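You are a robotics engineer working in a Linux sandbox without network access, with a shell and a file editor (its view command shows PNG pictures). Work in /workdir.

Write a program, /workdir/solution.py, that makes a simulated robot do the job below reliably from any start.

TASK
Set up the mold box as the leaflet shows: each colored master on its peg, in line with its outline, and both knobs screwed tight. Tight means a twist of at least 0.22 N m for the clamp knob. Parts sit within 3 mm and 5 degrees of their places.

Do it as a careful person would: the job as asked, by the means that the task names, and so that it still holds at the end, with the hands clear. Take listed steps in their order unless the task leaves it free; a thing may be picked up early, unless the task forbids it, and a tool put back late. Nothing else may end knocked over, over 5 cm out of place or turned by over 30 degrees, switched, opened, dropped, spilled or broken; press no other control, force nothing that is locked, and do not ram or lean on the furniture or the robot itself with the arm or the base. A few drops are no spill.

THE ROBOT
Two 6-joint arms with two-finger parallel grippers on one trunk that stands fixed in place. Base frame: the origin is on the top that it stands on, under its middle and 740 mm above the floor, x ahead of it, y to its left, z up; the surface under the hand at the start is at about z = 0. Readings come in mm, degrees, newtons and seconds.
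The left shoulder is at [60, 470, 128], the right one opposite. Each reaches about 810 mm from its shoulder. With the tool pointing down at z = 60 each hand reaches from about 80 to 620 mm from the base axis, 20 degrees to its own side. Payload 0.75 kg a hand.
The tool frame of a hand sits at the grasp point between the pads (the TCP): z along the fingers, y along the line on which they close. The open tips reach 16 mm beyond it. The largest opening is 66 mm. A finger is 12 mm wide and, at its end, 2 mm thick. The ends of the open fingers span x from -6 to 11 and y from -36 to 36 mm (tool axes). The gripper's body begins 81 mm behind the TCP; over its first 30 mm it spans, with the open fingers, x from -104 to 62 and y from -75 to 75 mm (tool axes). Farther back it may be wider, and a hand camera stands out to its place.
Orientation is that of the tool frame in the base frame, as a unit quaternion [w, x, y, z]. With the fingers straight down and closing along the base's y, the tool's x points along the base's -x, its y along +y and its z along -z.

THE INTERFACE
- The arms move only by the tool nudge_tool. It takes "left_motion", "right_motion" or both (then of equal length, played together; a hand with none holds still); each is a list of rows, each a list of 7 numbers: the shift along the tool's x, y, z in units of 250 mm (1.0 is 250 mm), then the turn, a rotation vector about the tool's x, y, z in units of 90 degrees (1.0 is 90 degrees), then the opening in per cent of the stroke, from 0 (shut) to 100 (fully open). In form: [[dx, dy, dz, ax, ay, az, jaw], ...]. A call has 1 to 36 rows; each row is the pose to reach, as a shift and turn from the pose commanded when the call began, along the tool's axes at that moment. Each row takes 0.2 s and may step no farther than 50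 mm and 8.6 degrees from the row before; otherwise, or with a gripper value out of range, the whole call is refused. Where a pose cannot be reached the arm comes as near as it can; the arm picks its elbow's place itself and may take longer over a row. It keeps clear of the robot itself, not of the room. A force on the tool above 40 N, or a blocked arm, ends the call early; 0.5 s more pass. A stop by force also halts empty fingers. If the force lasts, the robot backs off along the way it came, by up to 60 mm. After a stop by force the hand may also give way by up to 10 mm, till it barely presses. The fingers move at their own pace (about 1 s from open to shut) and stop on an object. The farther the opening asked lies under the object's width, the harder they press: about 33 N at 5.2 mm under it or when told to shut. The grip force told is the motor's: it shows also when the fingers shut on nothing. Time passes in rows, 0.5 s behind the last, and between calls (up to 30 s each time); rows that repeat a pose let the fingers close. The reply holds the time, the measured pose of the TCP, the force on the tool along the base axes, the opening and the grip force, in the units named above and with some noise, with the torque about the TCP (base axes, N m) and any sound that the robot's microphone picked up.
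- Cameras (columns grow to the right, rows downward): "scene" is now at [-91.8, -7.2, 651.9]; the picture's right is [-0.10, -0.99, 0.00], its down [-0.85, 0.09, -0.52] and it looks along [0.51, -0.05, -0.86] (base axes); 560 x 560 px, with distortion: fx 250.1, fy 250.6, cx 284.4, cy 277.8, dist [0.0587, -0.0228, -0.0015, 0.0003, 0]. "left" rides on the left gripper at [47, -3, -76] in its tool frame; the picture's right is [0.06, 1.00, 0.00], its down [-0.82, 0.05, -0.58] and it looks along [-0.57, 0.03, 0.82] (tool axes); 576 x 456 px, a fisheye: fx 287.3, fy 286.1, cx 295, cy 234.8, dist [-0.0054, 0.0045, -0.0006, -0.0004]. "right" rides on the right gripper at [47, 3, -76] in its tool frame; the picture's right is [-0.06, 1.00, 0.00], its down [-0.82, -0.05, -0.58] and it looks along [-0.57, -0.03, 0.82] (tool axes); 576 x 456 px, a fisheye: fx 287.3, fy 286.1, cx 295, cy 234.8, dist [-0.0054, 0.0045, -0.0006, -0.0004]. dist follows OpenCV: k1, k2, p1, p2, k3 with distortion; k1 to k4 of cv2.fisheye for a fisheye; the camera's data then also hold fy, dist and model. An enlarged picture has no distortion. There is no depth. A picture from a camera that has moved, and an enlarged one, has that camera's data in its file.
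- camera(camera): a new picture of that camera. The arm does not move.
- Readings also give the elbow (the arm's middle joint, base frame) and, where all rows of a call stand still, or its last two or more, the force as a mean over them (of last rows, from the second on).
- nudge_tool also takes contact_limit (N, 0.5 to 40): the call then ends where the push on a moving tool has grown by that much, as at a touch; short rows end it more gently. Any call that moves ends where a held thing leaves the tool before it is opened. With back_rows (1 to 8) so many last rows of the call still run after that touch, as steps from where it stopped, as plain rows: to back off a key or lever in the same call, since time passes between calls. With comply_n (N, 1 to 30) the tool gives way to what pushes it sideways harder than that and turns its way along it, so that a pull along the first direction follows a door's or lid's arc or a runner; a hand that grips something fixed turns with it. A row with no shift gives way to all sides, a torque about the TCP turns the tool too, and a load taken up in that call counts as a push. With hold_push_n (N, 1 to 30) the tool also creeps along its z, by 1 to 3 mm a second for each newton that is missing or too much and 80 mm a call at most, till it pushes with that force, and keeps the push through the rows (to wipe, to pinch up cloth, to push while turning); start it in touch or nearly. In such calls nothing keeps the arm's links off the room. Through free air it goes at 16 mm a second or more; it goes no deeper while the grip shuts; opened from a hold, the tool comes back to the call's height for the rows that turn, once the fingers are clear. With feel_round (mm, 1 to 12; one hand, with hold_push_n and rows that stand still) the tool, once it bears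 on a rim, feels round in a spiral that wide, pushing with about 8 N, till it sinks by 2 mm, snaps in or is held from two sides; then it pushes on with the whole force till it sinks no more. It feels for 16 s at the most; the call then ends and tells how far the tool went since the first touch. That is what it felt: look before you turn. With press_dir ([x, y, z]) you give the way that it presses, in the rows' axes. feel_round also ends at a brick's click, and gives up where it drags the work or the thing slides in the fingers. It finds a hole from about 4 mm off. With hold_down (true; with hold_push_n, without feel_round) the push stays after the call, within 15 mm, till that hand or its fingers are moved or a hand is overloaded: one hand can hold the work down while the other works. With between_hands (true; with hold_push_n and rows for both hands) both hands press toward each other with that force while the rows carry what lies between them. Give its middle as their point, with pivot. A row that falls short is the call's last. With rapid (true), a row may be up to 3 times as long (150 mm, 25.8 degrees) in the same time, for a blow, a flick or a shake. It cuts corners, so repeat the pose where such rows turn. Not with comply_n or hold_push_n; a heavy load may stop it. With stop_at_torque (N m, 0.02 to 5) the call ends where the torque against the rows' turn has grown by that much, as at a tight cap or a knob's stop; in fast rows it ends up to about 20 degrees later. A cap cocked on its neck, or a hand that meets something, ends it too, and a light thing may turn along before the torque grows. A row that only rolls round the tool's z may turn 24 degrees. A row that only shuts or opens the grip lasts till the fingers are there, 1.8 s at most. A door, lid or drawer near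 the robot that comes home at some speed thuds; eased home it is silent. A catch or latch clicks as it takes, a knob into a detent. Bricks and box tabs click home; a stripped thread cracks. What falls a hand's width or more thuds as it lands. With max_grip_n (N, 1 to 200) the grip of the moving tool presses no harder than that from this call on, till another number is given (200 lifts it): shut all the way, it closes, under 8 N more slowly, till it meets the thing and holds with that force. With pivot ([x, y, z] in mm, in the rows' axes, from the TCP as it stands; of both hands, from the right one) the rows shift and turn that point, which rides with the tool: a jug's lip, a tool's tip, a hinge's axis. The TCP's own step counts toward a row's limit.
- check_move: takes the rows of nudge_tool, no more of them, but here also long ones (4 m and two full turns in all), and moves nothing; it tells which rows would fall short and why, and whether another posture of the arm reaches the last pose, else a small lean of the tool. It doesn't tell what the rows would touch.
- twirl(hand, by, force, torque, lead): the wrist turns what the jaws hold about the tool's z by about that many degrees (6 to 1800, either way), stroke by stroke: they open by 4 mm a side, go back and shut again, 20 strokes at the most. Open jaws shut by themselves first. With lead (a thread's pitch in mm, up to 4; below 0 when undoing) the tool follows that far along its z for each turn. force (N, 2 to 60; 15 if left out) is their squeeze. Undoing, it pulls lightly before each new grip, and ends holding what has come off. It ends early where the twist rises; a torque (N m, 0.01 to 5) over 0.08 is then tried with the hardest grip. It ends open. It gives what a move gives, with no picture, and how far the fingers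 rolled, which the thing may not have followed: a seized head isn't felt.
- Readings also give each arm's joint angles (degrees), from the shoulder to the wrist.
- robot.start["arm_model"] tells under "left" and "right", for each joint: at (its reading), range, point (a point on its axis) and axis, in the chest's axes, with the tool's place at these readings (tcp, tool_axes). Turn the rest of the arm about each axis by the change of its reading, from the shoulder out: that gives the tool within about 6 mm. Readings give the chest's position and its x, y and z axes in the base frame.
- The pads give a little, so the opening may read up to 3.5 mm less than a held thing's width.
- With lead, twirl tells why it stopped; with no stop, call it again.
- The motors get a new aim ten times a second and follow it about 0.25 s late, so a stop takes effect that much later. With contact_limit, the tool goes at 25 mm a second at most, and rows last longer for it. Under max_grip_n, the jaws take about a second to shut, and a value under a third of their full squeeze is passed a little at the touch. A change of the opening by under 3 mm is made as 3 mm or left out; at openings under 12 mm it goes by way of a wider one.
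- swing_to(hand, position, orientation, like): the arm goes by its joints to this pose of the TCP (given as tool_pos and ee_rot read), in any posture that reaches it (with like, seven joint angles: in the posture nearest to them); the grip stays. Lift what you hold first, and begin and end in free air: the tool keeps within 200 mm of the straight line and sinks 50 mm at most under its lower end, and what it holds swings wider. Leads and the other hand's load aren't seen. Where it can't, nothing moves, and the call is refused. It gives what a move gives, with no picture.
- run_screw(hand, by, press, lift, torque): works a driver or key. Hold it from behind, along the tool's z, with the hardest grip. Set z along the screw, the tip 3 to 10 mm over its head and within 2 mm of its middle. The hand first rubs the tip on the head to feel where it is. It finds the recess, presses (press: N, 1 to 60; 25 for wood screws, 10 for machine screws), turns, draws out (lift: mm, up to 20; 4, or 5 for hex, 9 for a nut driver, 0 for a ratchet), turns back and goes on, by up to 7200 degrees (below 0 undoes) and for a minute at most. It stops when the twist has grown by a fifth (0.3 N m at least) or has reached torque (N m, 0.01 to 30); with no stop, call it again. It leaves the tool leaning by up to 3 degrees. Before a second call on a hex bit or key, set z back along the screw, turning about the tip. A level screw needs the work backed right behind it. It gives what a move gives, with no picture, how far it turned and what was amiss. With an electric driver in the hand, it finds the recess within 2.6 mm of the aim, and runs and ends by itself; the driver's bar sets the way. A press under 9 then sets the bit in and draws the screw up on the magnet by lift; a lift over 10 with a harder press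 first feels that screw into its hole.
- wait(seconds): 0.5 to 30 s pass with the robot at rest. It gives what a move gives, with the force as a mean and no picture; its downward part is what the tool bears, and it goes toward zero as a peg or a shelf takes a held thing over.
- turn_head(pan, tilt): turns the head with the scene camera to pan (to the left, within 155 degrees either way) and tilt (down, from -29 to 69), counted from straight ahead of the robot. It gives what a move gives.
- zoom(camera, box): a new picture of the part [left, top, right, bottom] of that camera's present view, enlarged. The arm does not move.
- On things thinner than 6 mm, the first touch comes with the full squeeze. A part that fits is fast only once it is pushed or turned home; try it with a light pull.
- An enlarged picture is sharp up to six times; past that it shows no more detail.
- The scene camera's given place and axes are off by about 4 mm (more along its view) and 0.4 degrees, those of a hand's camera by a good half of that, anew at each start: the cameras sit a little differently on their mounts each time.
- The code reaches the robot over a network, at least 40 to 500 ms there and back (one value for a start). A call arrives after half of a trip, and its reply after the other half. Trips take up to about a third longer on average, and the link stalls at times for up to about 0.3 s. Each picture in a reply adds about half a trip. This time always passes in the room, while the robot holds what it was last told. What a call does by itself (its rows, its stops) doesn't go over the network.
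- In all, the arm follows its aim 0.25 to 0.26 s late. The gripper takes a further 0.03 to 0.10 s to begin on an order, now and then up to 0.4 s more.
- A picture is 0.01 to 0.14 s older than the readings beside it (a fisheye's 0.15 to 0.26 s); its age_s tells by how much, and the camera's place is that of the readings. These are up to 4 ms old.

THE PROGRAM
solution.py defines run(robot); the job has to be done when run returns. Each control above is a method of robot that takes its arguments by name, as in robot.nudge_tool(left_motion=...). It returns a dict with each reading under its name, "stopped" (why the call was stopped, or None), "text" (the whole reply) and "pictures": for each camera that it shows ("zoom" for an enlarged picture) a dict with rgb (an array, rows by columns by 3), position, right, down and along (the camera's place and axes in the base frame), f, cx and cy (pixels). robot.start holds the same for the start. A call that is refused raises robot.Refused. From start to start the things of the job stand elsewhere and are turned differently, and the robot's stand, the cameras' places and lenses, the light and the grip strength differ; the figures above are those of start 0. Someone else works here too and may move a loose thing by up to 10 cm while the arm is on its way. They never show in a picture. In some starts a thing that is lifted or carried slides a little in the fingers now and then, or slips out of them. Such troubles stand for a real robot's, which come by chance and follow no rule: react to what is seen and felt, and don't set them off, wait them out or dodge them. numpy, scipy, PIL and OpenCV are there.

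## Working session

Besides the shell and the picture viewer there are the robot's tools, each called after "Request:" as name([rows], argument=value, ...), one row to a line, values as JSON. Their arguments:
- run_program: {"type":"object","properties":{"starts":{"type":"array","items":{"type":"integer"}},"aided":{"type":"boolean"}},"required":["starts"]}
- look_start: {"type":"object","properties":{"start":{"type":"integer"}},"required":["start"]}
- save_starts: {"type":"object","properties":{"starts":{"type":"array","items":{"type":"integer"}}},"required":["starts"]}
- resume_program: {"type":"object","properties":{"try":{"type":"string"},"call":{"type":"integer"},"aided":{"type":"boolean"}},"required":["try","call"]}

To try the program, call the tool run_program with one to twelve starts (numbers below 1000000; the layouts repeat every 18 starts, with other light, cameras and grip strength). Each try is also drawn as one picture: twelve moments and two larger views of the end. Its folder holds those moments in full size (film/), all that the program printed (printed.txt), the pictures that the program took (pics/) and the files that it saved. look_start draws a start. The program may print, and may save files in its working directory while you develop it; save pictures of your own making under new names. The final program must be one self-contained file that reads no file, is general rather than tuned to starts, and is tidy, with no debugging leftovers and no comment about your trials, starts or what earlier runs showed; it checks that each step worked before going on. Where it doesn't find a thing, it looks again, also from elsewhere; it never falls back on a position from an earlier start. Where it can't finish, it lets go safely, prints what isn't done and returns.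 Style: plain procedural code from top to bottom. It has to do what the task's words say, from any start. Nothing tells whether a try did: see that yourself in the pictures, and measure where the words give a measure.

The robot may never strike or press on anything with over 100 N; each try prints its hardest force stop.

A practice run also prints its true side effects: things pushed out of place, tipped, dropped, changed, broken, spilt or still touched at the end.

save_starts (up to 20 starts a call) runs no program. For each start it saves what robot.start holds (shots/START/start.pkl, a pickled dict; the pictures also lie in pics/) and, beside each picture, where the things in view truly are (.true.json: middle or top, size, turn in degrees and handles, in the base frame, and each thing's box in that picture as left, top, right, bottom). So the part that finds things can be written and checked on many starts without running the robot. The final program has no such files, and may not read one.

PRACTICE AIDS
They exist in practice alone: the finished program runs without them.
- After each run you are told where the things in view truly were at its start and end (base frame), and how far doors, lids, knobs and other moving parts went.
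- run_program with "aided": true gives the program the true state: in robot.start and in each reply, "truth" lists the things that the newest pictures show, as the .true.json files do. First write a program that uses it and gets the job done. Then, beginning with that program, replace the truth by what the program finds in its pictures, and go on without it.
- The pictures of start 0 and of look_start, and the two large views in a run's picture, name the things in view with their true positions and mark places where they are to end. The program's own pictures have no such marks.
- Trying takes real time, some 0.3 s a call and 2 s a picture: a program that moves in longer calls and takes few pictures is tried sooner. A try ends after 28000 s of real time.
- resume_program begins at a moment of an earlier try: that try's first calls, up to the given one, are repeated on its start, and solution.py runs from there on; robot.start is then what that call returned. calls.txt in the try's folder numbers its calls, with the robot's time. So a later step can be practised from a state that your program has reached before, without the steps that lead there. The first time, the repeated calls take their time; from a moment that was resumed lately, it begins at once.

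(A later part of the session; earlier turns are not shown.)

```bash
cd /workdir && cat src/f_plan.py src/g_job.py
```

```text
# ---------------------------------------------------------------- planning grips and ways

# x and y of the place between the pads, height of the fingertips, direction of closing, width there
GRIPS = {
    "hexagon": [(0, 0, 3.5, 90, 32)],
    "drop": [(0, -1.5, 3.5, 0, 29), (0, -1.5, 3.5, 180, 29), (0, 2.9, 3.5, 90, 37), (0, 2.9, 3.5, 270, 37)],
    "star": [(0, 3.3, 3.5, 90, 35), (0, 3.3, 3.5, 270, 35)],
    "heart": [(0, 4, 3.5, 0, 37), (0, 4, 3.5, 180, 37), (0, -1.9, 3.5, 90, 34), (0, -1.9, 3.5, 270, 34)],
    "knob": [(-0.4, 0, 5, 13, 33.5), (-0.4, 0, 5, 193, 33.5)],
    "long wall": [(-24, 0, 26, 90, 8)],
    "short wall": [(-22, 0, 19, 90, 8)],
    "frame": [(-10, 57.4, 0.5, 90, 14), (10, 57.4, 0.5, 270, 14)],
}
FLAT_SIDED = ("hexagon", "long wall", "short wall", "frame")
# how far above its seat a part first can touch something
ENTRY = {"hexagon": 9, "drop": 9, "star": 9, "heart": 9, "knob": 7, "long wall": 11, "short wall": 45, "frame": 22}
SKINS = {kind: skin(BODIES[kind]) for kind in GRIPS}
GRIPPERS = {opening: (gripper_body(opening), skin(gripper_body(opening))) for opening in range(0, 69, 2)}


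def grip_pose(grip, lean):
    """The tool's pose in the thing's frame; it leans about the line of closing."""
    x, y, tips, angle, _ = grip
    return flat(x, y, tips + 5 + 0.07 * abs(lean), angle - 90) @ DOWN @ tipped(pitch=lean) @ flat(-3, 0, -11)


def holds_of(grips, leans=(0, -14, 14, -26, 26), cost=0.0, turned=np.eye(4)):
    return [{"hold": turned @ grip_pose(grip, lean), "width": grip[4], "cost": cost + 0.7 * (lean / 14) ** 2}
            for grip in grips for lean in leans]


def rescue_holds(kind):
    """Holds for a thing that is hemmed in, lies on its side or is upside down."""
    ends = corners(BODIES[kind])
    half, height = ends[:, 0].max(), ends[:, 2].max()
    holds = holds_of(GRIPS[kind], (0, -14, 14, -26, 26, -40, 40))
    if kind == "frame":
        return holds + holds_of([(x, 57.4, 0.5, 90, 14) for x in (-45, 45)] + [(77.4, y, 0.5, 0, 14) for y in (-33, 33)], cost=3)
    if kind in OUTLINES:
        for angle in range(0, 360 // SYMMETRY[kind], 20):
            holds += holds_of([(0, 0, -3, 90, height)], (0,), 3, flat(0, 0, height / 2, angle) @ tipped(90))
        return holds + holds_of(GRIPS[kind], (-40, 40), 0, tipped(pitch=180, about=(0, 0, height / 2)))
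    for x in (8 - half, 35 - half, -22, 22, half - 35, half - 8):
        for tips, cost in ((26, 0), (34, 2)):
            holds += holds_of([(x, 0, tips, 90, 8)], cost=cost + (x / 45) ** 2)
        for tips, cost in ((-11, 3), (-3.5, 4)) if abs(x) < half - 8 else ():
            holds += holds_of([(x, 0, tips, 90, height)], (0, -14, 14), cost + (x / 45) ** 2, flat(z=height / 2) @ tipped(90))
    return holds + holds_of(GRIPS[kind], (-26, 26), 3, tipped(180, about=(0, 0, height / 2)))


def obstacle(body, T, margin):
    return body, T, margin, moved(T, corners(body))


def obstacles_but(*names):
    """The other things, each with the margin to keep from it."""
    return [obstacle(BODIES[thing["kind"]], thing["at"], 0 if thing["kind"] in (*GRIPS, "plate", "rack", "rest") else 8)
            for name, thing in things.items() if name not in names and thing["at"] is not None]


def room(tool, opening, obstacles, load=None):
    """How near the gripper, with the points of its load, comes to the table and the obstacles; 40 mm at most."""
    gripper, points = GRIPPERS[2 * int(np.ceil(opening / 2))]
    points = moved(tool, points if load is None else np.vstack([points, load]))
    low, high, nearest, tips = points.min(0) - 48, points.max(0) + 48, min(40.0, 3 * points[:, 2].min()), []
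    for body, T, margin, ends in obstacles:
        if (ends.max(0) > low).all() and (ends.min(0) < high).all():
            nearest = min(nearest, distance(body, T, points) - margin)
            tips.append(ends)
    return min(nearest, distance(gripper, tool, np.vstack(tips))) if tips else nearest


def awkwardness(arm, tool, lift, opening, obstacles):
    """A cost for working at this pose: for little room, a stretched arm, and a wrist near its limits or straight."""
    if tool[2, 2] > -0.35:
        return np.inf
    q, above = joints_for(arm, tool), joints_for(arm, backed(tool, lift))
    if q is None or above is None or max(abs(q[5]), abs(above[5])) > np.radians(160) or min(q[4], above[4]) < 0.3:
        return np.inf
    space = min(room(backed(tool, way), opening, obstacles) for way in (5, lift))
    stretch = length(wrist_from_shoulder(arm, backed(tool, lift)))
    if space < 1.5 or stretch > REACH:
        return np.inf
    return (5 / space) ** 2 + (max(stretch - 530, 0) / 45) ** 2 + (q[5] / 2.6) ** 4 + (0.45 / q[4]) ** 4


def turns_of(kind, at):
    """The poses that look the same as this one."""
    return [at @ flat(yaw=360 * k / SYMMETRY[kind]) for k in range(SYMMETRY[kind])]


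def easiest_turn(arm, kind, at, hold, lift, opening, obstacles):
    """Of the thing's equivalent poses, the one that the arm gets at most easily, with its cost."""
    poses = turns_of(kind, at)
    costs = [awkwardness(arm, T @ hold, lift, opening, obstacles) for T in poses]
    return min(costs), poses[int(np.argmin(costs))]


def ways_to_take(name, at, holds=None):
    """All ways to take the thing when it is at this pose, the easiest first."""
    kind, obstacles, ways = things[name]["kind"], obstacles_but(name), []
    for arm in arms.values():
        for way in holds or holds_of(GRIPS[kind]):
            for spare in (18, 9):
                cost, turned = easiest_turn(arm, kind, at, way["hold"], 30, way["width"] + spare, obstacles)
                if cost < 3 or (cost < np.inf and spare == 9):
                    ways.append(dict(way, arm=arm, spare=spare, start=turned, cost=way["cost"] + cost + (18 - spare) / 6))
                    break
    return sorted(ways, key=lambda way: way["cost"])


def direct_way(name, ways, goal):
    """The easiest of the ways that also brings the thing to the goal, or None."""
    kind, obstacles, best = things[name]["kind"], obstacles_but(name), {"cost": np.inf}
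    for way in ways:
        if way["cost"] < best["cost"]:
            cost, turned = easiest_turn(way["arm"], kind, goal, way["hold"], ENTRY[kind] + 10, way["width"] + 7, obstacles)
            if way["cost"] + 1.5 * cost < best["cost"]:
                best = dict(way, cost=way["cost"] + 1.5 * cost, to=turned)
    return best if best["cost"] < np.inf else None


def nearest_arm(T):
    return min(arms.values(), key=lambda arm: length(T[:3, 3] - arm["points"][1]))


def seating_way(name, ways, seat):
    """Like direct_way; a knob has to be held upright, by the hand that turns it."""
    if things[name]["kind"] == "knob":
        ways = [way for way in ways if way["arm"] is nearest_arm(seat) and tilt_of(way["hold"] @ DOWN) < 1]
    return direct_way(name, ways, seat)


def free_spots(name):
    """Poses on the bare table that both hands reach, each with how cramped it is, the roomiest first."""
    kind, obstacles, spots = things[name]["kind"], obstacles_but(name), []
    for x in range(80, 441, 20):
        for y in range(-240, 241, 30):
            far = max(length((x, y) - arm["points"][1, :2]) for arm in arms.values())
            for spot in all_round((x, y), 360 / SYMMETRY[kind], step=45) if far < 640 else []:
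                points = moved(spot, SKINS[kind][::6])
                space = min(distance(body, T, points) - margin for body, T, margin, _ in obstacles)
                if space > 9:
                    spots.append(((25 / min(space, 45)) ** 2 + (max(far - 520, 0) / 45) ** 2, spot))
    return sorted(spots, key=lambda entry: entry[0])


def relay_way(name, ways, seat):
    """A way to a free place on the table from where the thing can be brought to its seat, or None."""
    best = None
    for crowding, spot in free_spots(name)[:40]:
        if best and best["cost"] < crowding + 2.5:
            break
        first = direct_way(name, ways, spot)
        second = first and seating_way(name, ways_to_take(name, spot), seat)
        if second and (best is None or first["cost"] + second["cost"] + crowding < best["cost"]):
            best = dict(first, cost=first["cost"] + second["cost"] + crowding)
    return best


def handover_way(giver):
    """How the other hand can take over what this one holds, by a usual grip and low over a free place; or None."""
    name, first, best = giver["load"], inv(giver["held"]), {"cost": np.inf}
    kind, places = things[name]["kind"], []
    obstacles = [(body, T, margin + 18, ends) for body, T, margin, ends in obstacles_but(name)]
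    for _, spot in free_spots(name):
        if len(places) < 8 and all(length(spot[:3, 3] - place) > 70 for place in places):
            places.append(spot[:3, 3])
    middle, hand = corners(BODIES[kind]).mean(0), gripper_body(giver["width"])
    for way, turned in [(way, turned) for way in holds_of(GRIPS[kind]) for turned in turns_of(kind, np.eye(4))]:
        second, opening = turned @ way["hold"], way["width"] + 18
        apart = room(flat(z=500) @ second, opening, [obstacle(hand, flat(z=500) @ first, 0)])
        if apart < 3 or way["cost"] + (10 / apart) ** 2 > best["cost"]:
            continue
        up = -unit(first[:3, 2] + second[:3, 2])
        level = pose(turn(unit(np.cross(up, (0, 0, 1))) * np.arccos(up[2]))) @ flat(*-middle)
        for at in [T @ level for place in places for T in all_round(place, 360, (90, 150), 30)]:
            cost = way["cost"] + (10 / apart) ** 2 + at[2, 3] / 100 + awkwardness(giver, at @ first, 70, 60, obstacles)
            if cost < best["cost"]:
                cost += awkwardness(other_arm(giver), at @ second, 70, opening, obstacles)
            if cost < best["cost"]:
                best = dict(way, hold=second, arm=other_arm(giver), spare=18, start=at, cost=cost)
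    return best if best["cost"] < np.inf else None


def travel(arm, goal):
    """Takes the tool over the other things to the goal, as low as is safe."""
    end, start = joints_for(arm, goal), real(arm, arm["target"])
    if end is None:
        return False
    other = other_arm(arm)
    obstacles = obstacles_but(arm["load"]) + [obstacle(gripper_body(other["width"]), real(other, other["q"]), 0)]
    load = moved(arm["held"], SKINS[things[arm["load"]]["kind"]]) if arm["load"] else None
    step, best = 24.0 if arm["load"] else 36.0, (-np.inf, None)
    for rise, detour in [(rise, detour) for detour in (False, True) for rise in (0, 20, 40, 65, 100, 150)]:
        top = max(start[2, 3], goal[2, 3]) + rise
        stops = [joints_for(arm, within_reach(arm, raised(T, top - T[2, 3]))) for T in (start, goal)]
        if detour and stops[0] is not None and stops[1] is not None:
            middle = real(arm, (stops[0] + stops[1]) / 2)
            middle[:2, 3] = 270, (start[1, 3] + goal[1, 3]) / 2
            stops.insert(1, joints_for(arm, within_reach(arm, middle)))
        if any(q is None for q in stops):
            continue
        across = [q for a, b in zip(stops, stops[1:]) for q in line(arm, a, b, step)]
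        space = min(room(real(arm, q), max(arm["jaw"], arm["width"]), obstacles, load) for q in across)
        if space - rise / 50 > best[0]:
            best = (space - rise / 50, line(arm, arm["target"], stops[0], step) + across + line(arm, stops[-1], end, step))
        if space > 16:
            break
    return best[0] > 0 and play(arm, best[1] + [end, end])


# ---------------------------------------------------------------- handling

def rest_pose(arm):
    return flat(300, 400 * SIDES[arm["hand"]], 240) @ DOWN


def park(arm):
    """Takes the hand out of the way, and renews its command if a stop has blurred that."""
    if length(real(arm, arm["target"])[:3, 3] - rest_pose(arm)[:3, 3]) > 40:
        arm["fix"] = np.eye(4)
        if not travel(arm, rest_pose(arm)):
            glide(arm, within_reach(arm, raised(real(arm, arm["target"]), 130)))
            arm["lost"] = True
    if arm["lost"]:
        swing(arm, joints_for(arm, rest_pose(arm)))


def park_both():
    for arm in arms.values():
        park(arm)


def calibrate(arm):
    """Looks at the plate from several sides to learn where the arm truly is."""
    side, middle, sighted = SIDES[arm["hand"]], things["plate"]["at"][:3, 3], 0
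    park(other_arm(arm))
    for x, y, z, yaw, roll, pitch in ((0, 50, 150, -30, 0, 0), (-30, 70, 140, -120, -12, 0), (10, 40, 130, -190, 0, 12),
                                      (-50, 20, 170, -80, 15, -10), (20, 60, 130, 10, 0, -14), (-20, 50, 130, 70, 10, 0)):
        tool = flat(*(middle + (x, y * side, z)), yaw * side) @ DOWN @ pose(turn(np.radians([roll * side, pitch, 0])))
        if travel(arm, within_reach(arm, tool)):
            sighted += sight_plate(arm, hand_view(arm), search=35 if sighted < 3 else 10)
    return sighted >= 3


def sight_thing(arm, name):
    """Takes the pose of a thing that lies about where expected from the hand camera."""
    thing, view = things[name], hand_view(arm)
    bodies, known = (STANDING, belief((8, 8, 2), (0.8, 0.8, 8))) if tilt_of(thing["at"]) < 4 else (BODIES, belief((8, 8, 4), 4))
    found = fit([view], bodies[thing["kind"]], thing["at"], known, bodies_but(name), search=13, turns=(-12, -6, 0, 6, 12))
    if found["share"] > 0.4 and found["share"] * found["number"] > 10:
        thing["at"] = found["at"]
        return True
    return False


def holding(arm):
    return arm["width"] > 3


def sight_load(arm, views):
    """Measures how the held thing sits in the fingers, where it may have slid."""
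    tool, kind, others = real(arm, arm["q"]), things[arm["load"]]["kind"], bodies_but(arm["load"])
    twist = 0.6 if kind in FLAT_SIDED else 5
    found = fit(views, BODIES[kind], tool @ arm["held"], belief((1.5, 1.5, 0.8), (0.5, 1.0, twist), tool), others,
                search=6, turns=(-8, -4, 0, 4, 8))
    for down, pitch in [(down, pitch) for down in (0, 5) for pitch in (0, -5, 5, -11, 11)] if found["share"] < 0.35 else []:
        slide = flat(3, 0, 8 + down) @ pose(turn([0, np.radians(pitch), 0])) @ flat(-3, 0, -8)
        slid = fit(views, BODIES[kind], tool @ slide @ arm["held"], belief((4, 1.5, 4), (0.5, 4, twist), tool), others, search=8)
        if slid["share"] > max(found["share"], 0.5) and slid["number"] > found["number"]:
            found = slid
    if found["share"] > 0.3 and found["number"] > 20:
        arm["held"] = inv(tool) @ found["at"]
        return True
    return False


def let_go(arm, spare=7.0, rise=40.0):
    """Opens the fingers a little and draws them out of the way."""
    if arm["load"]:
        things[arm["load"]]["at"] = real(arm, arm["q"]) @ arm["held"]
    set_jaws(arm, arm["width"] + 2 + spare)
    arm["load"] = None
    glide(arm, within_reach(arm, backed(real(arm, arm["target"]), rise)), 5, 1.1)


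def pick(name, way):
    """Looks at the thing from close by, grips it and lifts it, from where it lies or out of the other hand."""
    arm, other, thing, hold = way["arm"], other_arm(way["arm"]), things[name], way["hold"]
    if not other["load"]:
        park(other)
    arm.update(fix=np.eye(4), jaw=way["width"] + way["spare"])
    thing.update(at=way["start"], doubtful=True, misses=thing["misses"] + 1)
    height = 45 if thing["kind"] in OUTLINES else 75
    if not (travel(arm, within_reach(arm, backed(thing["at"] @ hold, height))) and (sight_thing(arm, name) or other["load"])):
        return False
    tool = thing["at"] @ hold
    outward = (backed(tool, 1) - tool)[:3, 3]
    clear = ((moved(thing["at"], corners(BODIES[thing["kind"]])) - moved(tool, (3, 0, 16))) @ outward).max() + 8
    if not (settle(arm, backed(tool, min(clear, height)), 1.5) and glide(arm, tool, 3, 1.15)):
        return False
    set_jaws(arm, 0)
    if not -6 < arm["width"] - way["width"] < 3:
        let_go(arm, 16)
        return False
    off = gap(np.eye(4), inv(tool) @ real(arm, arm["q"])) * (1, 0, 1, 0, 1, thing["kind"] not in FLAT_SIDED)
    if other["load"]:
        let_go(other, 12, 90)
        park(other)
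    arm.update(load=name, held=inv(hold @ stepped(np.eye(4), off)))
    thing.update(slot=None, seated=False, doubtful=False, trail=[], misses=0)
    return glide(arm, backed(tool, 30), 4, 1.1)


def set_down(arm, spot):
    """Stands the held thing on the table."""
    if not (travel(arm, raised(spot, 25) @ inv(arm["held"])) and holding(arm)):
        return False
    sight_load(arm, [hand_view(arm)])
    settle(arm, raised(spot, 12) @ inv(arm["held"]), 2)
    glide(arm, raised(spot, -5) @ inv(arm["held"]), 2, 1.1)
    let_go(arm, 12)
    return True


def stand_on_table(arm):
    """Stands the held thing upright on a free place, if the hand can."""
    name = arm["load"]
    obstacles = obstacles_but(name)
    for _, spot in free_spots(name)[:150]:
        cost, turned = easiest_turn(arm, things[name]["kind"], spot, inv(arm["held"]), 30, arm["width"] + 14, obstacles)
        if not holding(arm) or (cost < 10 and set_down(arm, turned)):
            break


def hand_over(arm):
    """Passes the held thing to the other hand, which takes it by a usual grip."""
    way = handover_way(arm)
    if way and travel(arm, way["start"] @ inv(arm["held"])) and holding(arm):
        sight_load(arm, [hand_view(arm)])
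        pick(arm["load"], dict(way, start=real(arm, arm["q"]) @ arm["held"]))
    if arm["load"]:
        park(other_arm(arm))


def unload(arm):
    """Frees the hand: what it still holds goes upright onto the table, or else back to where it lay."""
    thing = things[arm["load"]]
    lay = thing["at"]
    stand_on_table(arm)
    if arm["load"] and holding(arm):
        hand_over(arm)
    if arm["load"] and holding(arm):
        set_down(arm, lay)
    if arm["load"] and not holding(arm):
        stop = place_under(thing["kind"], real(arm, arm["q"]) @ arm["held"])[:2, 3]
        back = lay[:2, 3] - stop
        places = [stop + unit(back) * min(way, length(back)) for way in (70, 0, 150)]
        thing.update(at=None, doubtful=True, trail=[flat(*place, 0, yaw_of(lay)) for place in places])
        arm["load"] = None
        glide(arm, within_reach(arm, raised(real(arm, arm["target"]), 40)), 8)
    elif not any(each["load"] for each in arms.values()):
        thing.update(doubtful=True, trail=[place_under(thing["kind"], thing["at"])])


def unload_both():
    """Frees both hands, also where one passes its load to the other; False if that fails."""
    for arm in [*arms.values()] * 2:
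        if arm["load"]:
            unload(arm)
    return not any(arm["load"] for arm in arms.values())


def line_up(arm, hover):
    """Holds the load just over its place, going by the plate and the load in the same pictures."""
    kind = things[arm["load"]]["kind"]
    for _ in range(3):
        views = [hand_view(arm)]
        if not holding(arm):
            return False
        sight_plate(arm, views[0])
        if kind not in OUTLINES:
            views.append(scene_view(hover[:3, 3], 140))
        sight_load(arm, views)
        off = gap(real(arm, arm["q"]) @ arm["held"], hover)
        if length(off[:2]) < 0.6 and length(off[3:]) < 0.01:
            break
        if not settle(arm, hover @ inv(arm["held"]), 0.6, 4):
            return False
        if length(off[:2]) < 2.5 and length(off[3:]) < 0.02:
            break
    return True


def press_home(arm, seat):
    """Lowers the load onto its seat with a light push, feeling round where it sticks; True if it got there."""
    def height():
        return (real(arm, arm["q"]) @ arm["held"])[2, 3] - seat[2, 3]

    kind, width = things[arm["load"]]["kind"], arm["width"]
    sweep = np.array((3.0, 1.3) if "wall" in kind else (1.9, 1.9))
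    left, stuck = height(), 0
    while stuck < (1 if left < 2.8 else 4):
        feel = stuck + (kind == "frame" and left > ENTRY[kind] - 4)
        goal = raised(seat, max(left - (5 if feel else 13), -7))
        parts = np.linspace(0, 1, 33)[1:] if feel else []
        shifts = [flat(*sweep * (feel + 0.5) / 1.5 * np.sin(np.pi * t) ** 0.5 * ring(1, 1, 1080 * t + 120 * feel)[0], 0,
                       0.6 * feel * np.sin(4 * np.pi * t)) for t in parts]
        path = [joints_for(arm, goal @ shift @ inv(arm["held"])) for shift in [np.eye(4)] + shifts]
        if any(q is None for q in path):
            return False
        if not play(arm, shaken(line(arm, arm["target"], path[0], 1.8) + path + [path[-1]] * 2, 1.2) + [path[-1]]):
            return False
        if kind == "frame" and arm["width"] > width + 0.9:
            return False
        stuck = 0 if height() < left - 2.5 else stuck + 1
        left = height()
    return -5 < left < 2.8 and holding(arm)


def put(arm, seat):
    """Brings the held thing to its seat and lets it go there."""
    kind = things[arm["load"]]["kind"]
    if kind == "knob":
        seat = flat(*seat[:3, 3], yaw_of(round_stud(arm, seat, 130) @ arm["held"]))
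    hover = raised(seat, ENTRY[kind] + 7)
    if not travel(arm, within_reach(arm, raised(hover, 8) @ inv(arm["held"]))):
        return False
    for _ in range(2 if kind in PEGS else 3):
        if not (line_up(arm, hover) and settle(arm, raised(seat, ENTRY[kind] + 2.5) @ inv(arm["held"]), 0.7, 2)):
            return False
        if press_home(arm, seat) and (kind != "knob" or start_thread(arm, seat)):
            let_go(arm, 16 if kind == "knob" else 7)
            return True
        here = real(arm, arm["target"])
        glide(arm, raised(here, hover[2, 3] - (here @ arm["held"])[2, 3]), 4, 1.2)
        travel(arm, hover @ inv(arm["held"]))
    return False


def is_at(name, seat, at):
    """Whether the thing at this pose sits on its seat."""
    kind = things[name]["kind"]
    off, askew = at[:3, 3] - seat[:3, 3], wrap(yaw_of(at) - yaw_of(seat), 360 / SYMMETRY[kind])
    return length(off[:2]) < 2.4 and abs(off[2]) < 3.3 and tilt_of(at) < 4 and (abs(askew) < 2.8 or kind == "knob")


def check_seat(arm, name, seat):
    """Looks from close by whether the thing is on its seat; a knob has shown that by withstanding the pull."""
    thing = things[name]
    if thing["kind"] == "knob":
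        thing.update(at=seat, seated=True)
        return
    views = [hand_view(arm)]
    sight_plate(arm, views[0])
    if thing["kind"] not in OUTLINES:
        views.append(scene_view(seat[:3, 3], 140))
    known = belief((2, 2, 0.7), (0.8, 0.8, 5)) if thing["kind"] in PEGS else belief(2, (1.5, 1.5, 5))
    found = fit(views, STANDING[thing["kind"]], seat, known, bodies_but(name), search=5, turns=(-8, -4, 0, 4, 8))
    if found["share"] > 0.35 and is_at(name, seat, found["at"]):
        thing.update(at=seat, seated=True)
    else:
        thing["doubtful"] = True


def find_near_seat(name, seat):
    """With the hands away: whether the head camera finds the thing on or about its seat."""
    thing, others, known = things[name], bodies_but(name), belief((4, 4, 1), (1, 1, 8))
    kind = thing["kind"]
    view = scene_view(seat[:3, 3], 40 if kind in OUTLINES else 130)
    found = fit([view], STANDING[kind], seat, known, others, search=4, turns=(-4, 0, 4))
    if found["share"] < 0.25 and found["expected"] > 60:
        thing.update(seated=False, doubtful=True)
    if found["share"] < 0.6 and kind in OUTLINES:
        guesses = all_round(seat[:3, 3], 360 / SYMMETRY[kind], (seat[2, 3],), 16)
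        found = identify(view, STANDING[kind], guesses, others, 8, (-4, 0, 4), known)
    if found["share"] < 0.55 or found["number"] < 40:
        return False
    seated = is_at(name, seat, found["at"])
    thing.update(at=seat if seated else found["at"], seated=seated, doubtful=False)
    return True


def review_seats():
    """Makes sure that what was seated still is, as far as the head camera sees it."""
    park_both()
    for name, thing in things.items():
        if thing["seated"] and thing["kind"] != "knob":
            find_near_seat(name, thing["at"])


def views_over(place):
    """Two pictures of the place from above by a hand camera, best with their wide side along its x."""
    for arm in (nearest_arm(place), other_arm(nearest_arm(place))):
        obstacles = obstacles_but()
        for yaw in sorted(range(-180, 180, 45), key=lambda yaw: abs(wrap(yaw_of(place) + yaw)) + 5 * abs(abs(yaw) - 90)):
            tools = [place @ flat(yaw=yaw) @ tipped(pitch=lean) @ flat(z=170) @ DOWN for lean in (8, -16)]
            if all(joints_for(arm, tool) is not None and room(tool, 66, obstacles) > 12 for tool in tools):
                park(other_arm(arm))
                arm.update(fix=np.eye(4), jaw=66.0)
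                views = [hand_view(arm) for tool in tools if travel(arm, tool)]
                if views:
                    return views
    return []


def likely_places(name):
    """Where a lost thing may be: under the way it was carried, where it was, and where its colour shows."""
    thing = things[name]
    size = 10 if thing["kind"] in OUTLINES else 25
    yield from thing["trail"]
    if thing["at"] is not None:
        yield place_under(thing["kind"], thing["at"])
    park_both()
    yield from (flat(*place) for place in blobs(scene_view(), thing["kind"], size, 10, 4))
    for arm in arms.values():
        side = SIDES[arm["hand"]]
        for x, y, yaw in ((330, 250, 0), (200, 220, -130), (250, 80, -70)):
            park(other_arm(arm))
            if travel(arm, within_reach(arm, flat(x, y * side, 170, yaw * side) @ DOWN)):
                yield from (flat(*place) for place in blobs(hand_view(arm), thing["kind"], size, 10, 2))


def find_fallen(name):
    """Looks from close by for a thing that may lie in any way; a find counts if a look from right over it agrees."""
    thing, looked = things[name], []
    for place in likely_places(name):
        if any(length((place - other)[:3, 3]) < 35 for other in looked):
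            continue
        looked.append(place)
        for _ in range(2):
            views = views_over(place)
            found = views and find_tumbled(name, views, place)
            if not found:
                break
            place = place_under(thing["kind"], found["at"])
        else:
            at = found["at"]
            level = thing["kind"] in OUTLINES and tilt_of(at) < 8 and at[2, 3] < 4
            thing.update(at=flat(*at[:3, 3], yaw_of(at)) if level else at, slot=None)
            sight_racked(views)
            return True
    return False


def look_again(name, seat):
    """Looks for a thing that is not where it was: with the head camera if it should be upright, else from close by."""
    thing, found = things[name], False
    if thing["misses"] < 3 and not thing["trail"]:
        park_both()
        if thing["slot"] is not None:
            found = find_rack(scene_view())
        else:
            found = find_near_seat(name, seat) or ("wall" not in thing["kind"] and find_part(name, scene_view()))
    thing["doubtful"] = not (found or find_fallen(name))
    return not thing["doubtful"]


def review_table():
    """Finds the loose parts anew, since someone may have moved one."""
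    park_both()
    view = scene_view()
    for name, thing in things.items():
        if thing["kind"] in OUTLINES and not thing["seated"] and thing["at"] is not None and thing["at"][2, 3] < 8:
            close = scene_view(thing["at"][:3, 3], 30)
            found = fit([close], STANDING[thing["kind"]], thing["at"], belief((10, 10, 2), (0.3, 0.3, 8)), bodies_but(name), search=14)
            if found["share"] < 0.4:
                find_part(name, view)


def bring(name, seat):
    """Takes a part to its seat or, where one grip does not serve, to a free place on the table."""
    thing = things[name]
    if any(arm["lost"] for arm in arms.values()):
        park_both()
    ways = ways_to_take(name, thing["at"])
    way, relay = seating_way(name, ways, seat), None
    if ways and (way is None or way["cost"] > 8):
        review_table()
        relay = relay_way(name, ways_to_take(name, thing["at"]), seat)
    if relay and (way is None or relay["cost"] + 4 < way["cost"]):
        if pick(name, relay):
            set_down(relay["arm"], relay["to"])
    elif way is None:
        ways = ways_to_take(name, thing["at"], rescue_holds(thing["kind"]))
        thing["doubtful"] = not (ways and pick(name, ways[thing["misses"] % len(ways)]))
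    elif pick(name, way) and put(way["arm"], way["to"]):
        check_seat(way["arm"], name, way["to"])


def seat_all(seats):
    """Works on the first part that is not on its seat till all are; gives one that could not be seated, or None."""
    while True:
        name = next((name for name in seats if not things[name]["seated"]), None)
        if name is None:
            return None
        thing = things[name]
        thing["tries"] += 1
        if thing["tries"] > 10 or ((thing["doubtful"] or thing["at"] is None) and not look_again(name, seats[name])):
            return name
        if not thing["seated"]:
            bring(name, seats[name])
        if not unload_both():
            return name
        if thing["at"] is None:
            review_seats()
```

```bash
cd /workdir && cat src/h_knobs.py src/i_run.py src/z_dev.py
```

```text
# ---------------------------------------------------------------- the knobs

STROKE = 6 * 360 / SYMMETRY["knob"]
KNOB_HOLD = grip_pose((0, 0, 7.5, 90, 33.5), 0) @ flat(0.7)
# twists in N m above the wrist's own friction
SNUG, TIGHT, FIRM = 0.15, 0.28, 0.42


def round_stud(arm, stud, angle, height=0.0):
    """The tool's pose for turning a knob on this stud; the angle counts from the middle of the wrist's range."""
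    hold = inv(arm["held"]) if arm["load"] else KNOB_HOLD
    away = stud[:2, 3] - arm["points"][1, :2]
    yaw = np.degrees(np.arctan2(away[1], away[0])) + angle - yaw_of(hold @ DOWN)
    return flat(*stud[:3, 3] + (0, 0, height), yaw) @ hold


def wrist_angle(arm):
    return np.degrees(arm["target"][5] + arm["error"][5]) * SIDES[arm["hand"]]


def roll(arm, stud, end, height=0.0, step=7.9, **options):
    """Turns the tool about the stud, on to the angle end; False if it was stopped."""
    angles = np.linspace(wrist_angle(arm), end, 2 + int(abs(end - wrist_angle(arm)) / step))[1:]
    path = [joints_for(arm, round_stud(arm, stud, angle, height)) for angle in angles]
    return all(q is not None for q in path) and play(arm, path + path[-1:], **options)


def start_thread(arm, seat):
    """Turns the held knob onto its stud, and tries it with a light pull."""
    if not roll(arm, seat, -STROKE / 2, -5, stop_at_torque=0.45):
        return False
    before = real(arm, arm["q"])[2, 3]
    for pull in (0, 3, 6, 9, 12):
        glide(arm, round_stud(arm, seat, -STROKE / 2, pull), 3)
        if real(arm, arm["q"])[2, 3] > before + 3 or not holding(arm):
            return False
        if arm["push"] < -14:
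            break
    glide(arm, round_stud(arm, seat, -STROKE / 2), 3)
    return True


def off_stud(arm, stud):
    return length((real(arm, arm["q"]) @ inv(KNOB_HOLD) - stud)[:3, 3])


def reach_knob(arm, stud):
    """Sets the open fingers round the knob on this stud, unless they are there."""
    if off_stud(arm, stud) < 8:
        return True
    park(other_arm(arm))
    arm["jaw"] = 52.0
    if not travel(arm, round_stud(arm, stud, 0, 45)):
        return False
    sight_plate(arm, hand_view(arm))
    return (roll(arm, stud, STROKE / 2, 45) and settle(arm, round_stud(arm, stud, STROKE / 2, 28), 1.5)
            and glide(arm, round_stud(arm, stud, STROKE / 2), 3, 1.15))


def grip_knob(arm, stud):
    """Turns the open hand back and shuts it on the knob."""
    if not (reach_knob(arm, stud) and roll(arm, stud, STROKE / 2) and settle(arm, round_stud(arm, stud, STROKE / 2), 1.2, 2)):
        return False
    set_jaws(arm, 0)
    return 30 < arm["width"] < 36


def release_knob(arm, stud):
    """Takes the twist and the push off the knob and opens the hand."""
    if arm["jaw"] == 0:
        glide(arm, round_stud(arm, stud, wrist_angle(arm) + 1.5), 4)
        set_jaws(arm, 52)


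def run_down(stud):
    """Screws the knob down to about 1 mm over the frame, and notes the twist of the free-running wrist."""
    arm, twists = nearest_arm(stud), []
    while len(twists) < 5 and grip_knob(arm, stud) and roll(arm, stud, -STROKE / 2, -3, stop_at_torque=0.5):
        twists.append(arm["twist"])
        release_knob(arm, stud)
    release_knob(arm, stud)
    arm["idle"] = np.median(twists) if twists else 0.15
    return len(twists) > 0


def tighten(stud, wanted):
    """Turns the knob in short steps till the twist is as wanted or the fingers slip; gives the twist that it stood twice."""
    arm, twists, done = nearest_arm(stud), [0.0, 0.0], False
    for _ in range(8):
        if done or not grip_knob(arm, stud):
            break
        while not done and wrist_angle(arm) > 20 - STROKE / 2 and arm["width"] > 30 and off_stud(arm, stud) < 5:
            roll(arm, stud, wrist_angle(arm) - (7 if twists[-1] > 0.09 else 20), step=5)
            twists.append(arm["twist"] - arm["idle"])
            done = sorted(twists)[-2] >= wanted or sum(twist > 0.2 for twist in twists) >= 7
        release_knob(arm, stud)
    release_knob(arm, stud)
    return sorted(twists)[-2]


# ---------------------------------------------------------------- the job

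def begin(robot):
    things.clear()
    job.update({"robot": robot, "scene fix": np.eye(4)})
    arms.update({hand: new_arm(robot.start, hand) for hand in SIDES})
    take_readings(robot.start)
    add_thing("mast", "mast", np.eye(4))
    for hand, arm in arms.items():
        add_thing(hand + " foot", "arm foot", flat(*arm["points"][0, :2]))
        swing(arm, joints_for(arm, rest_pose(arm)))


def survey():
    """Finds the plate and what stands round it; False without the plate."""
    pan, tilt = job["robot"].start["head pan, tilt"]
    for aside in (12, -12, 0, None):
        if find_plate():
            break
        if aside is None:
            return False
        job["robot"].turn_head(pan=pan + aside, tilt=tilt)
    view = scene_view()
    find_leaflet(view) or find_leaflet(scene_view())
    add_thing("rack", "rack", None)
    for name, y in (("short wall 1", -63), ("long wall 1", -21), ("short wall 2", 21), ("long wall 2", 63)):
        add_thing(name, name[:-2], None)
        things[name]["slot"] = flat(0, y, 6)
    find_rack(view) or find_rack(scene_view())
    for name in ("frame", *PEGS, "knob 1", "knob 2"):
        add_thing(name, name.split()[0], None)
        find_part(name, view) or find_part(name, scene_view())
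    add_thing("rest", "rest", None if things["frame"]["at"] is None else raised(things["frame"]["at"], -14))
    return True


def build_box():
    """Does the leaflet's steps in their order; gives what is not done, or None."""
    if not survey():
        return "the base plate was not found, so nothing was set up"
    for hand, arm in arms.items():
        if not (calibrate(arm) or calibrate(arm)):
            return f"the {hand} camera did not find the base plate, so nothing was set up"
    plate = things["plate"]["at"]
    seats = {kind: plate @ flat(*peg, 16) for kind, peg in PEGS.items()}
    missing = seat_all(seats)
    if not missing:
        review_seats()
        seats.update({"long wall 2": plate @ flat(0, 54.5, 10), "long wall 1": plate @ flat(0, -54.5, 10),
                      "short wall 2": plate @ flat(74.5, 0, 10, 90), "short wall 1": plate @ flat(-74.5, 0, 10, 90),
                      "frame": plate @ flat(0, 0, 55)})
        missing = seat_all(seats)
    if missing:
        return f"the {things[missing]['kind']} is not in its place, and the steps after it are left"

    # one knob tightened alone would lever the frame up, so both go on first and are tightened in turn
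    studs = sorted((plate @ flat(x, 0, 63) for x in STUDS), key=lambda stud: stud[1, 3])
    knobs = sorted(("knob 1", "knob 2"), key=lambda name: 0 if things[name]["at"] is None else things[name]["at"][1, 3])
    for name, stud in zip(knobs, studs):
        if seat_all({name: raised(stud, 6.6)}) or not (run_down(stud) or run_down(stud)):
            return "a knob is not on its stud, and the knobs are not tightened"
    tighten(studs[1], SNUG)
    twists = [tighten(studs[0], FIRM)]
    for stud in studs[::-1] * 3:
        twists.append(tighten(stud, FIRM))
        if len(twists) > 2 and min(twists[-2:]) >= TIGHT:
            break
    else:
        return "the knobs did not get tight"
    review_seats()
    return next((f"the {things[name]['kind']} has left its place" for name in seats if not things[name]["seated"]), None)


def clear_hands():
    unload_both()
    for arm in arms.values():
        if holding(arm) and arm["jaw"] == 0:
            let_go(arm, 16)
        park(arm)


def run(robot):
    try:
        begin(robot)
        left = build_box()
    except robot.Refused as refusal:
        left = f"the robot refused a move ({refusal})"
    try:
        clear_hands()
    except robot.Refused as refusal:
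        left = f"{left or 'the box is set up'}; the hands are not clear ({refusal})"
    print(f"Not done: {left}." if left else "The mold box is set up and both knobs are tight.")


# ================================================================ DEV
import pickle, time, sys, traceback, os
np.set_printoptions(precision=1, suppress=True, linewidth=200)
LOG = []; FITS = []; TRACE = []
DEG = np.array([1, 1, 1, 57.3, 57.3, 57.3])
def say(*a):
    TRACE.append(f'[{len(LOG)}] ' + ' '.join(str(x) for x in a))
REPLAY = False
bare = lambda r: r if isinstance(r, str) else dict(r, pictures={c: dict(p, rgb=None) for c, p in r['pictures'].items()})
DROP = {}
def dump(start):
    pickle.dump((bare(start), LOG), open('log.pkl', 'wb'))
    open('trace.txt', 'w').write('\n'.join(TRACE) + '\n')
class Rec:
    def __init__(s, robot):
        s.robot = robot; s.start = robot.start; s.Refused = robot.Refused
    def __getattr__(s, name):
        def call(**k):
            try:
                r = getattr(s.robot, name)(**k)
            except s.Refused as e:
                LOG.append((name, k, str(e))); say('REFUSED', name, e); raise
            LOG.append((name, k, bare(r)))
            if len(LOG) % 20 == 0 and not REPLAY: dump(s.start)
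            if r.get('stopped') or 'out of reach' in r['text']: say('STOP', name, r.get('stopped'), r['text'][:200].replace('\n', ' '))
            return r
        return call
def traced(name, show):
    f = globals()[name]
    def g(*a, **k):
        t = time.process_time(); r = f(*a, **k)
        say(name, show(r, *a, **k), '(%.1fs)' % (time.process_time() - t) if time.process_time() - t > 1.5 else '')
        return r
    globals()[name] = g
_fit = fit
def fit(views, body, guess, known, others=(), **k):
    r = _fit(views, body, guess, known, others, **k)
    caller = sys._getframe(1).f_code.co_name
    FITS.append((len(LOG), caller, [dict(v, image=None) for v in views] if REPLAY else None, body, r['at'], list(others) if REPLAY else None, r['share'], guess))
    if caller not in ('<listcomp>', 'identify', 'find_tumbled'): say('  fit#%d' % (len(FITS) - 1), caller, '%.2f' % r['share'], r['number'], gap(guess, r['at']) * DEG)
    return r
def xy(T): return None if T is None else np.r_[T[:3, 3], yaw_of(T)]
def wayinfo(w): return None if w is None else (w['arm']['hand'], round(float(w['cost']), 1), w['hold'][:3, 3].round(), 'lean', round(float(tilt_of(w['hold'] @ DOWN))), w['spare'], xy(w.get('to', w['start'])))
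def rpy(T): return None if T is None else np.r_[T[:3, 3], Rotation.from_matrix(T[:3, :3]).as_euler('ZYX', degrees=True)]
traced('find_tumbled', lambda r, name, views, place, *a: (xy(place), r and ('%.2f' % r['share'], r['number'], rpy(r['at']))))
traced('find_near_seat', lambda r, name, seat: (name, r, things[name]['seated']))
traced('handover_way', lambda r, *a: wayinfo(r))
traced('identify', lambda r, *a, **k: ('%.2f' % r['share'], r['number'], xy(r.get('at'))))
traced('find_part', lambda r, name, *a, **k: (name, r))
traced('relay_way', lambda r, *a: wayinfo(r))
traced('pick', lambda r, name, way: (name, r, wayinfo(way), way['arm']['width']))
traced('travel', lambda r, arm, goal: (r, arm['hand'], goal[:3, 3], gap(real(arm, arm['q']), goal)[:3]))
traced('settle', lambda r, arm, goal, *a: (r, gap(real(arm, arm['q']), goal) * DEG, np.degrees(arm['bias']) * 10))
traced('press_home', lambda r, arm, seat: (r, gap(seat, real(arm, arm['q']) @ arm['held']) * DEG))
traced('check_seat', lambda r, arm, name, seat: (name, things[name]['seated'], gap(seat, FITS[-1][4]) * DEG if 'knob' not in name else ''))
traced('calibrate', lambda r, arm: (r, arm['error'] * np.r_[[57.3] * 6, [1] * 6, [57.3] * 3]))
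_release_knob = release_knob
def release_knob(arm, stud):
    f = sys._getframe(1)
    if arm['jaw'] == 0: say('  release', f.f_code.co_name, arm['hand'], (real(arm, arm['q']) @ inv(KNOB_HOLD) - stud)[:3, 3], '%.0f' % wrist_angle(arm), arm['width'], [int(100 * t) for t in f.f_locals.get('twists', [])[-14:]])
    _release_knob(arm, stud)
traced('tighten', lambda r, stud, w: '%.2f of %.2f' % (r, w))
for _n in ('run_down', 'start_thread', 'put', 'set_down', 'unload', 'look_again', 'review_table', 'review_seats', 'hand_over', 'stand_on_table', 'find_fallen'):
    traced(_n, lambda r, *a: (a[0] if a and isinstance(a[0], str) else '', r))
_play = play
def play(arm, path, **k):
    if sys._getframe(1).f_code.co_name == 'travel' and arm['load'] in DROP and sys._getframe(3).f_code.co_name in ('put', 'set_down'):
        n = min(DROP.pop(arm['load']), len(path) - 4); _play(arm, path[:n]); arm['jaw'] = arm['width'] + 10; _play(arm, path[n:n + 3]); set_jaws(arm, 0); lose_aim(arm)
        say('DROP', arm['load'], n, len(path), real(arm, arm['q'])[:3, 3], arm['width']); return False
    r = _play(arm, path, **k)
    if sys._getframe(1).f_code.co_name == 'press_home':
        L = LOG[-1][2]; seat = sys._getframe(1).f_locals['seat']
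        say('  push', len(path), gap(seat, real(arm, arm['q']) @ arm['held']) * DEG, 'F', np.array(L[arm['hand'] + '_force']), 'w', arm['width'])
    return r
def save_state(tag):
    pickle.dump((len(LOG), {k: v for k, v in job.items() if k != 'robot'}, arms, things), open(f'state_{tag}.pkl', 'wb'))
    say('STATE', tag)
dev_main = run
_bring = bring
def bring(name, seat):
    _bring(name, seat)
    if things[name]['seated']: save_state(name.replace(' ', ''))
def run(robot):
    r = Rec(robot)
    try:
        dev_main(r)
    except Exception:
        say(traceback.format_exc()); print(traceback.format_exc()[-200:])
    finally:
        if not REPLAY: dump(robot.start)
```

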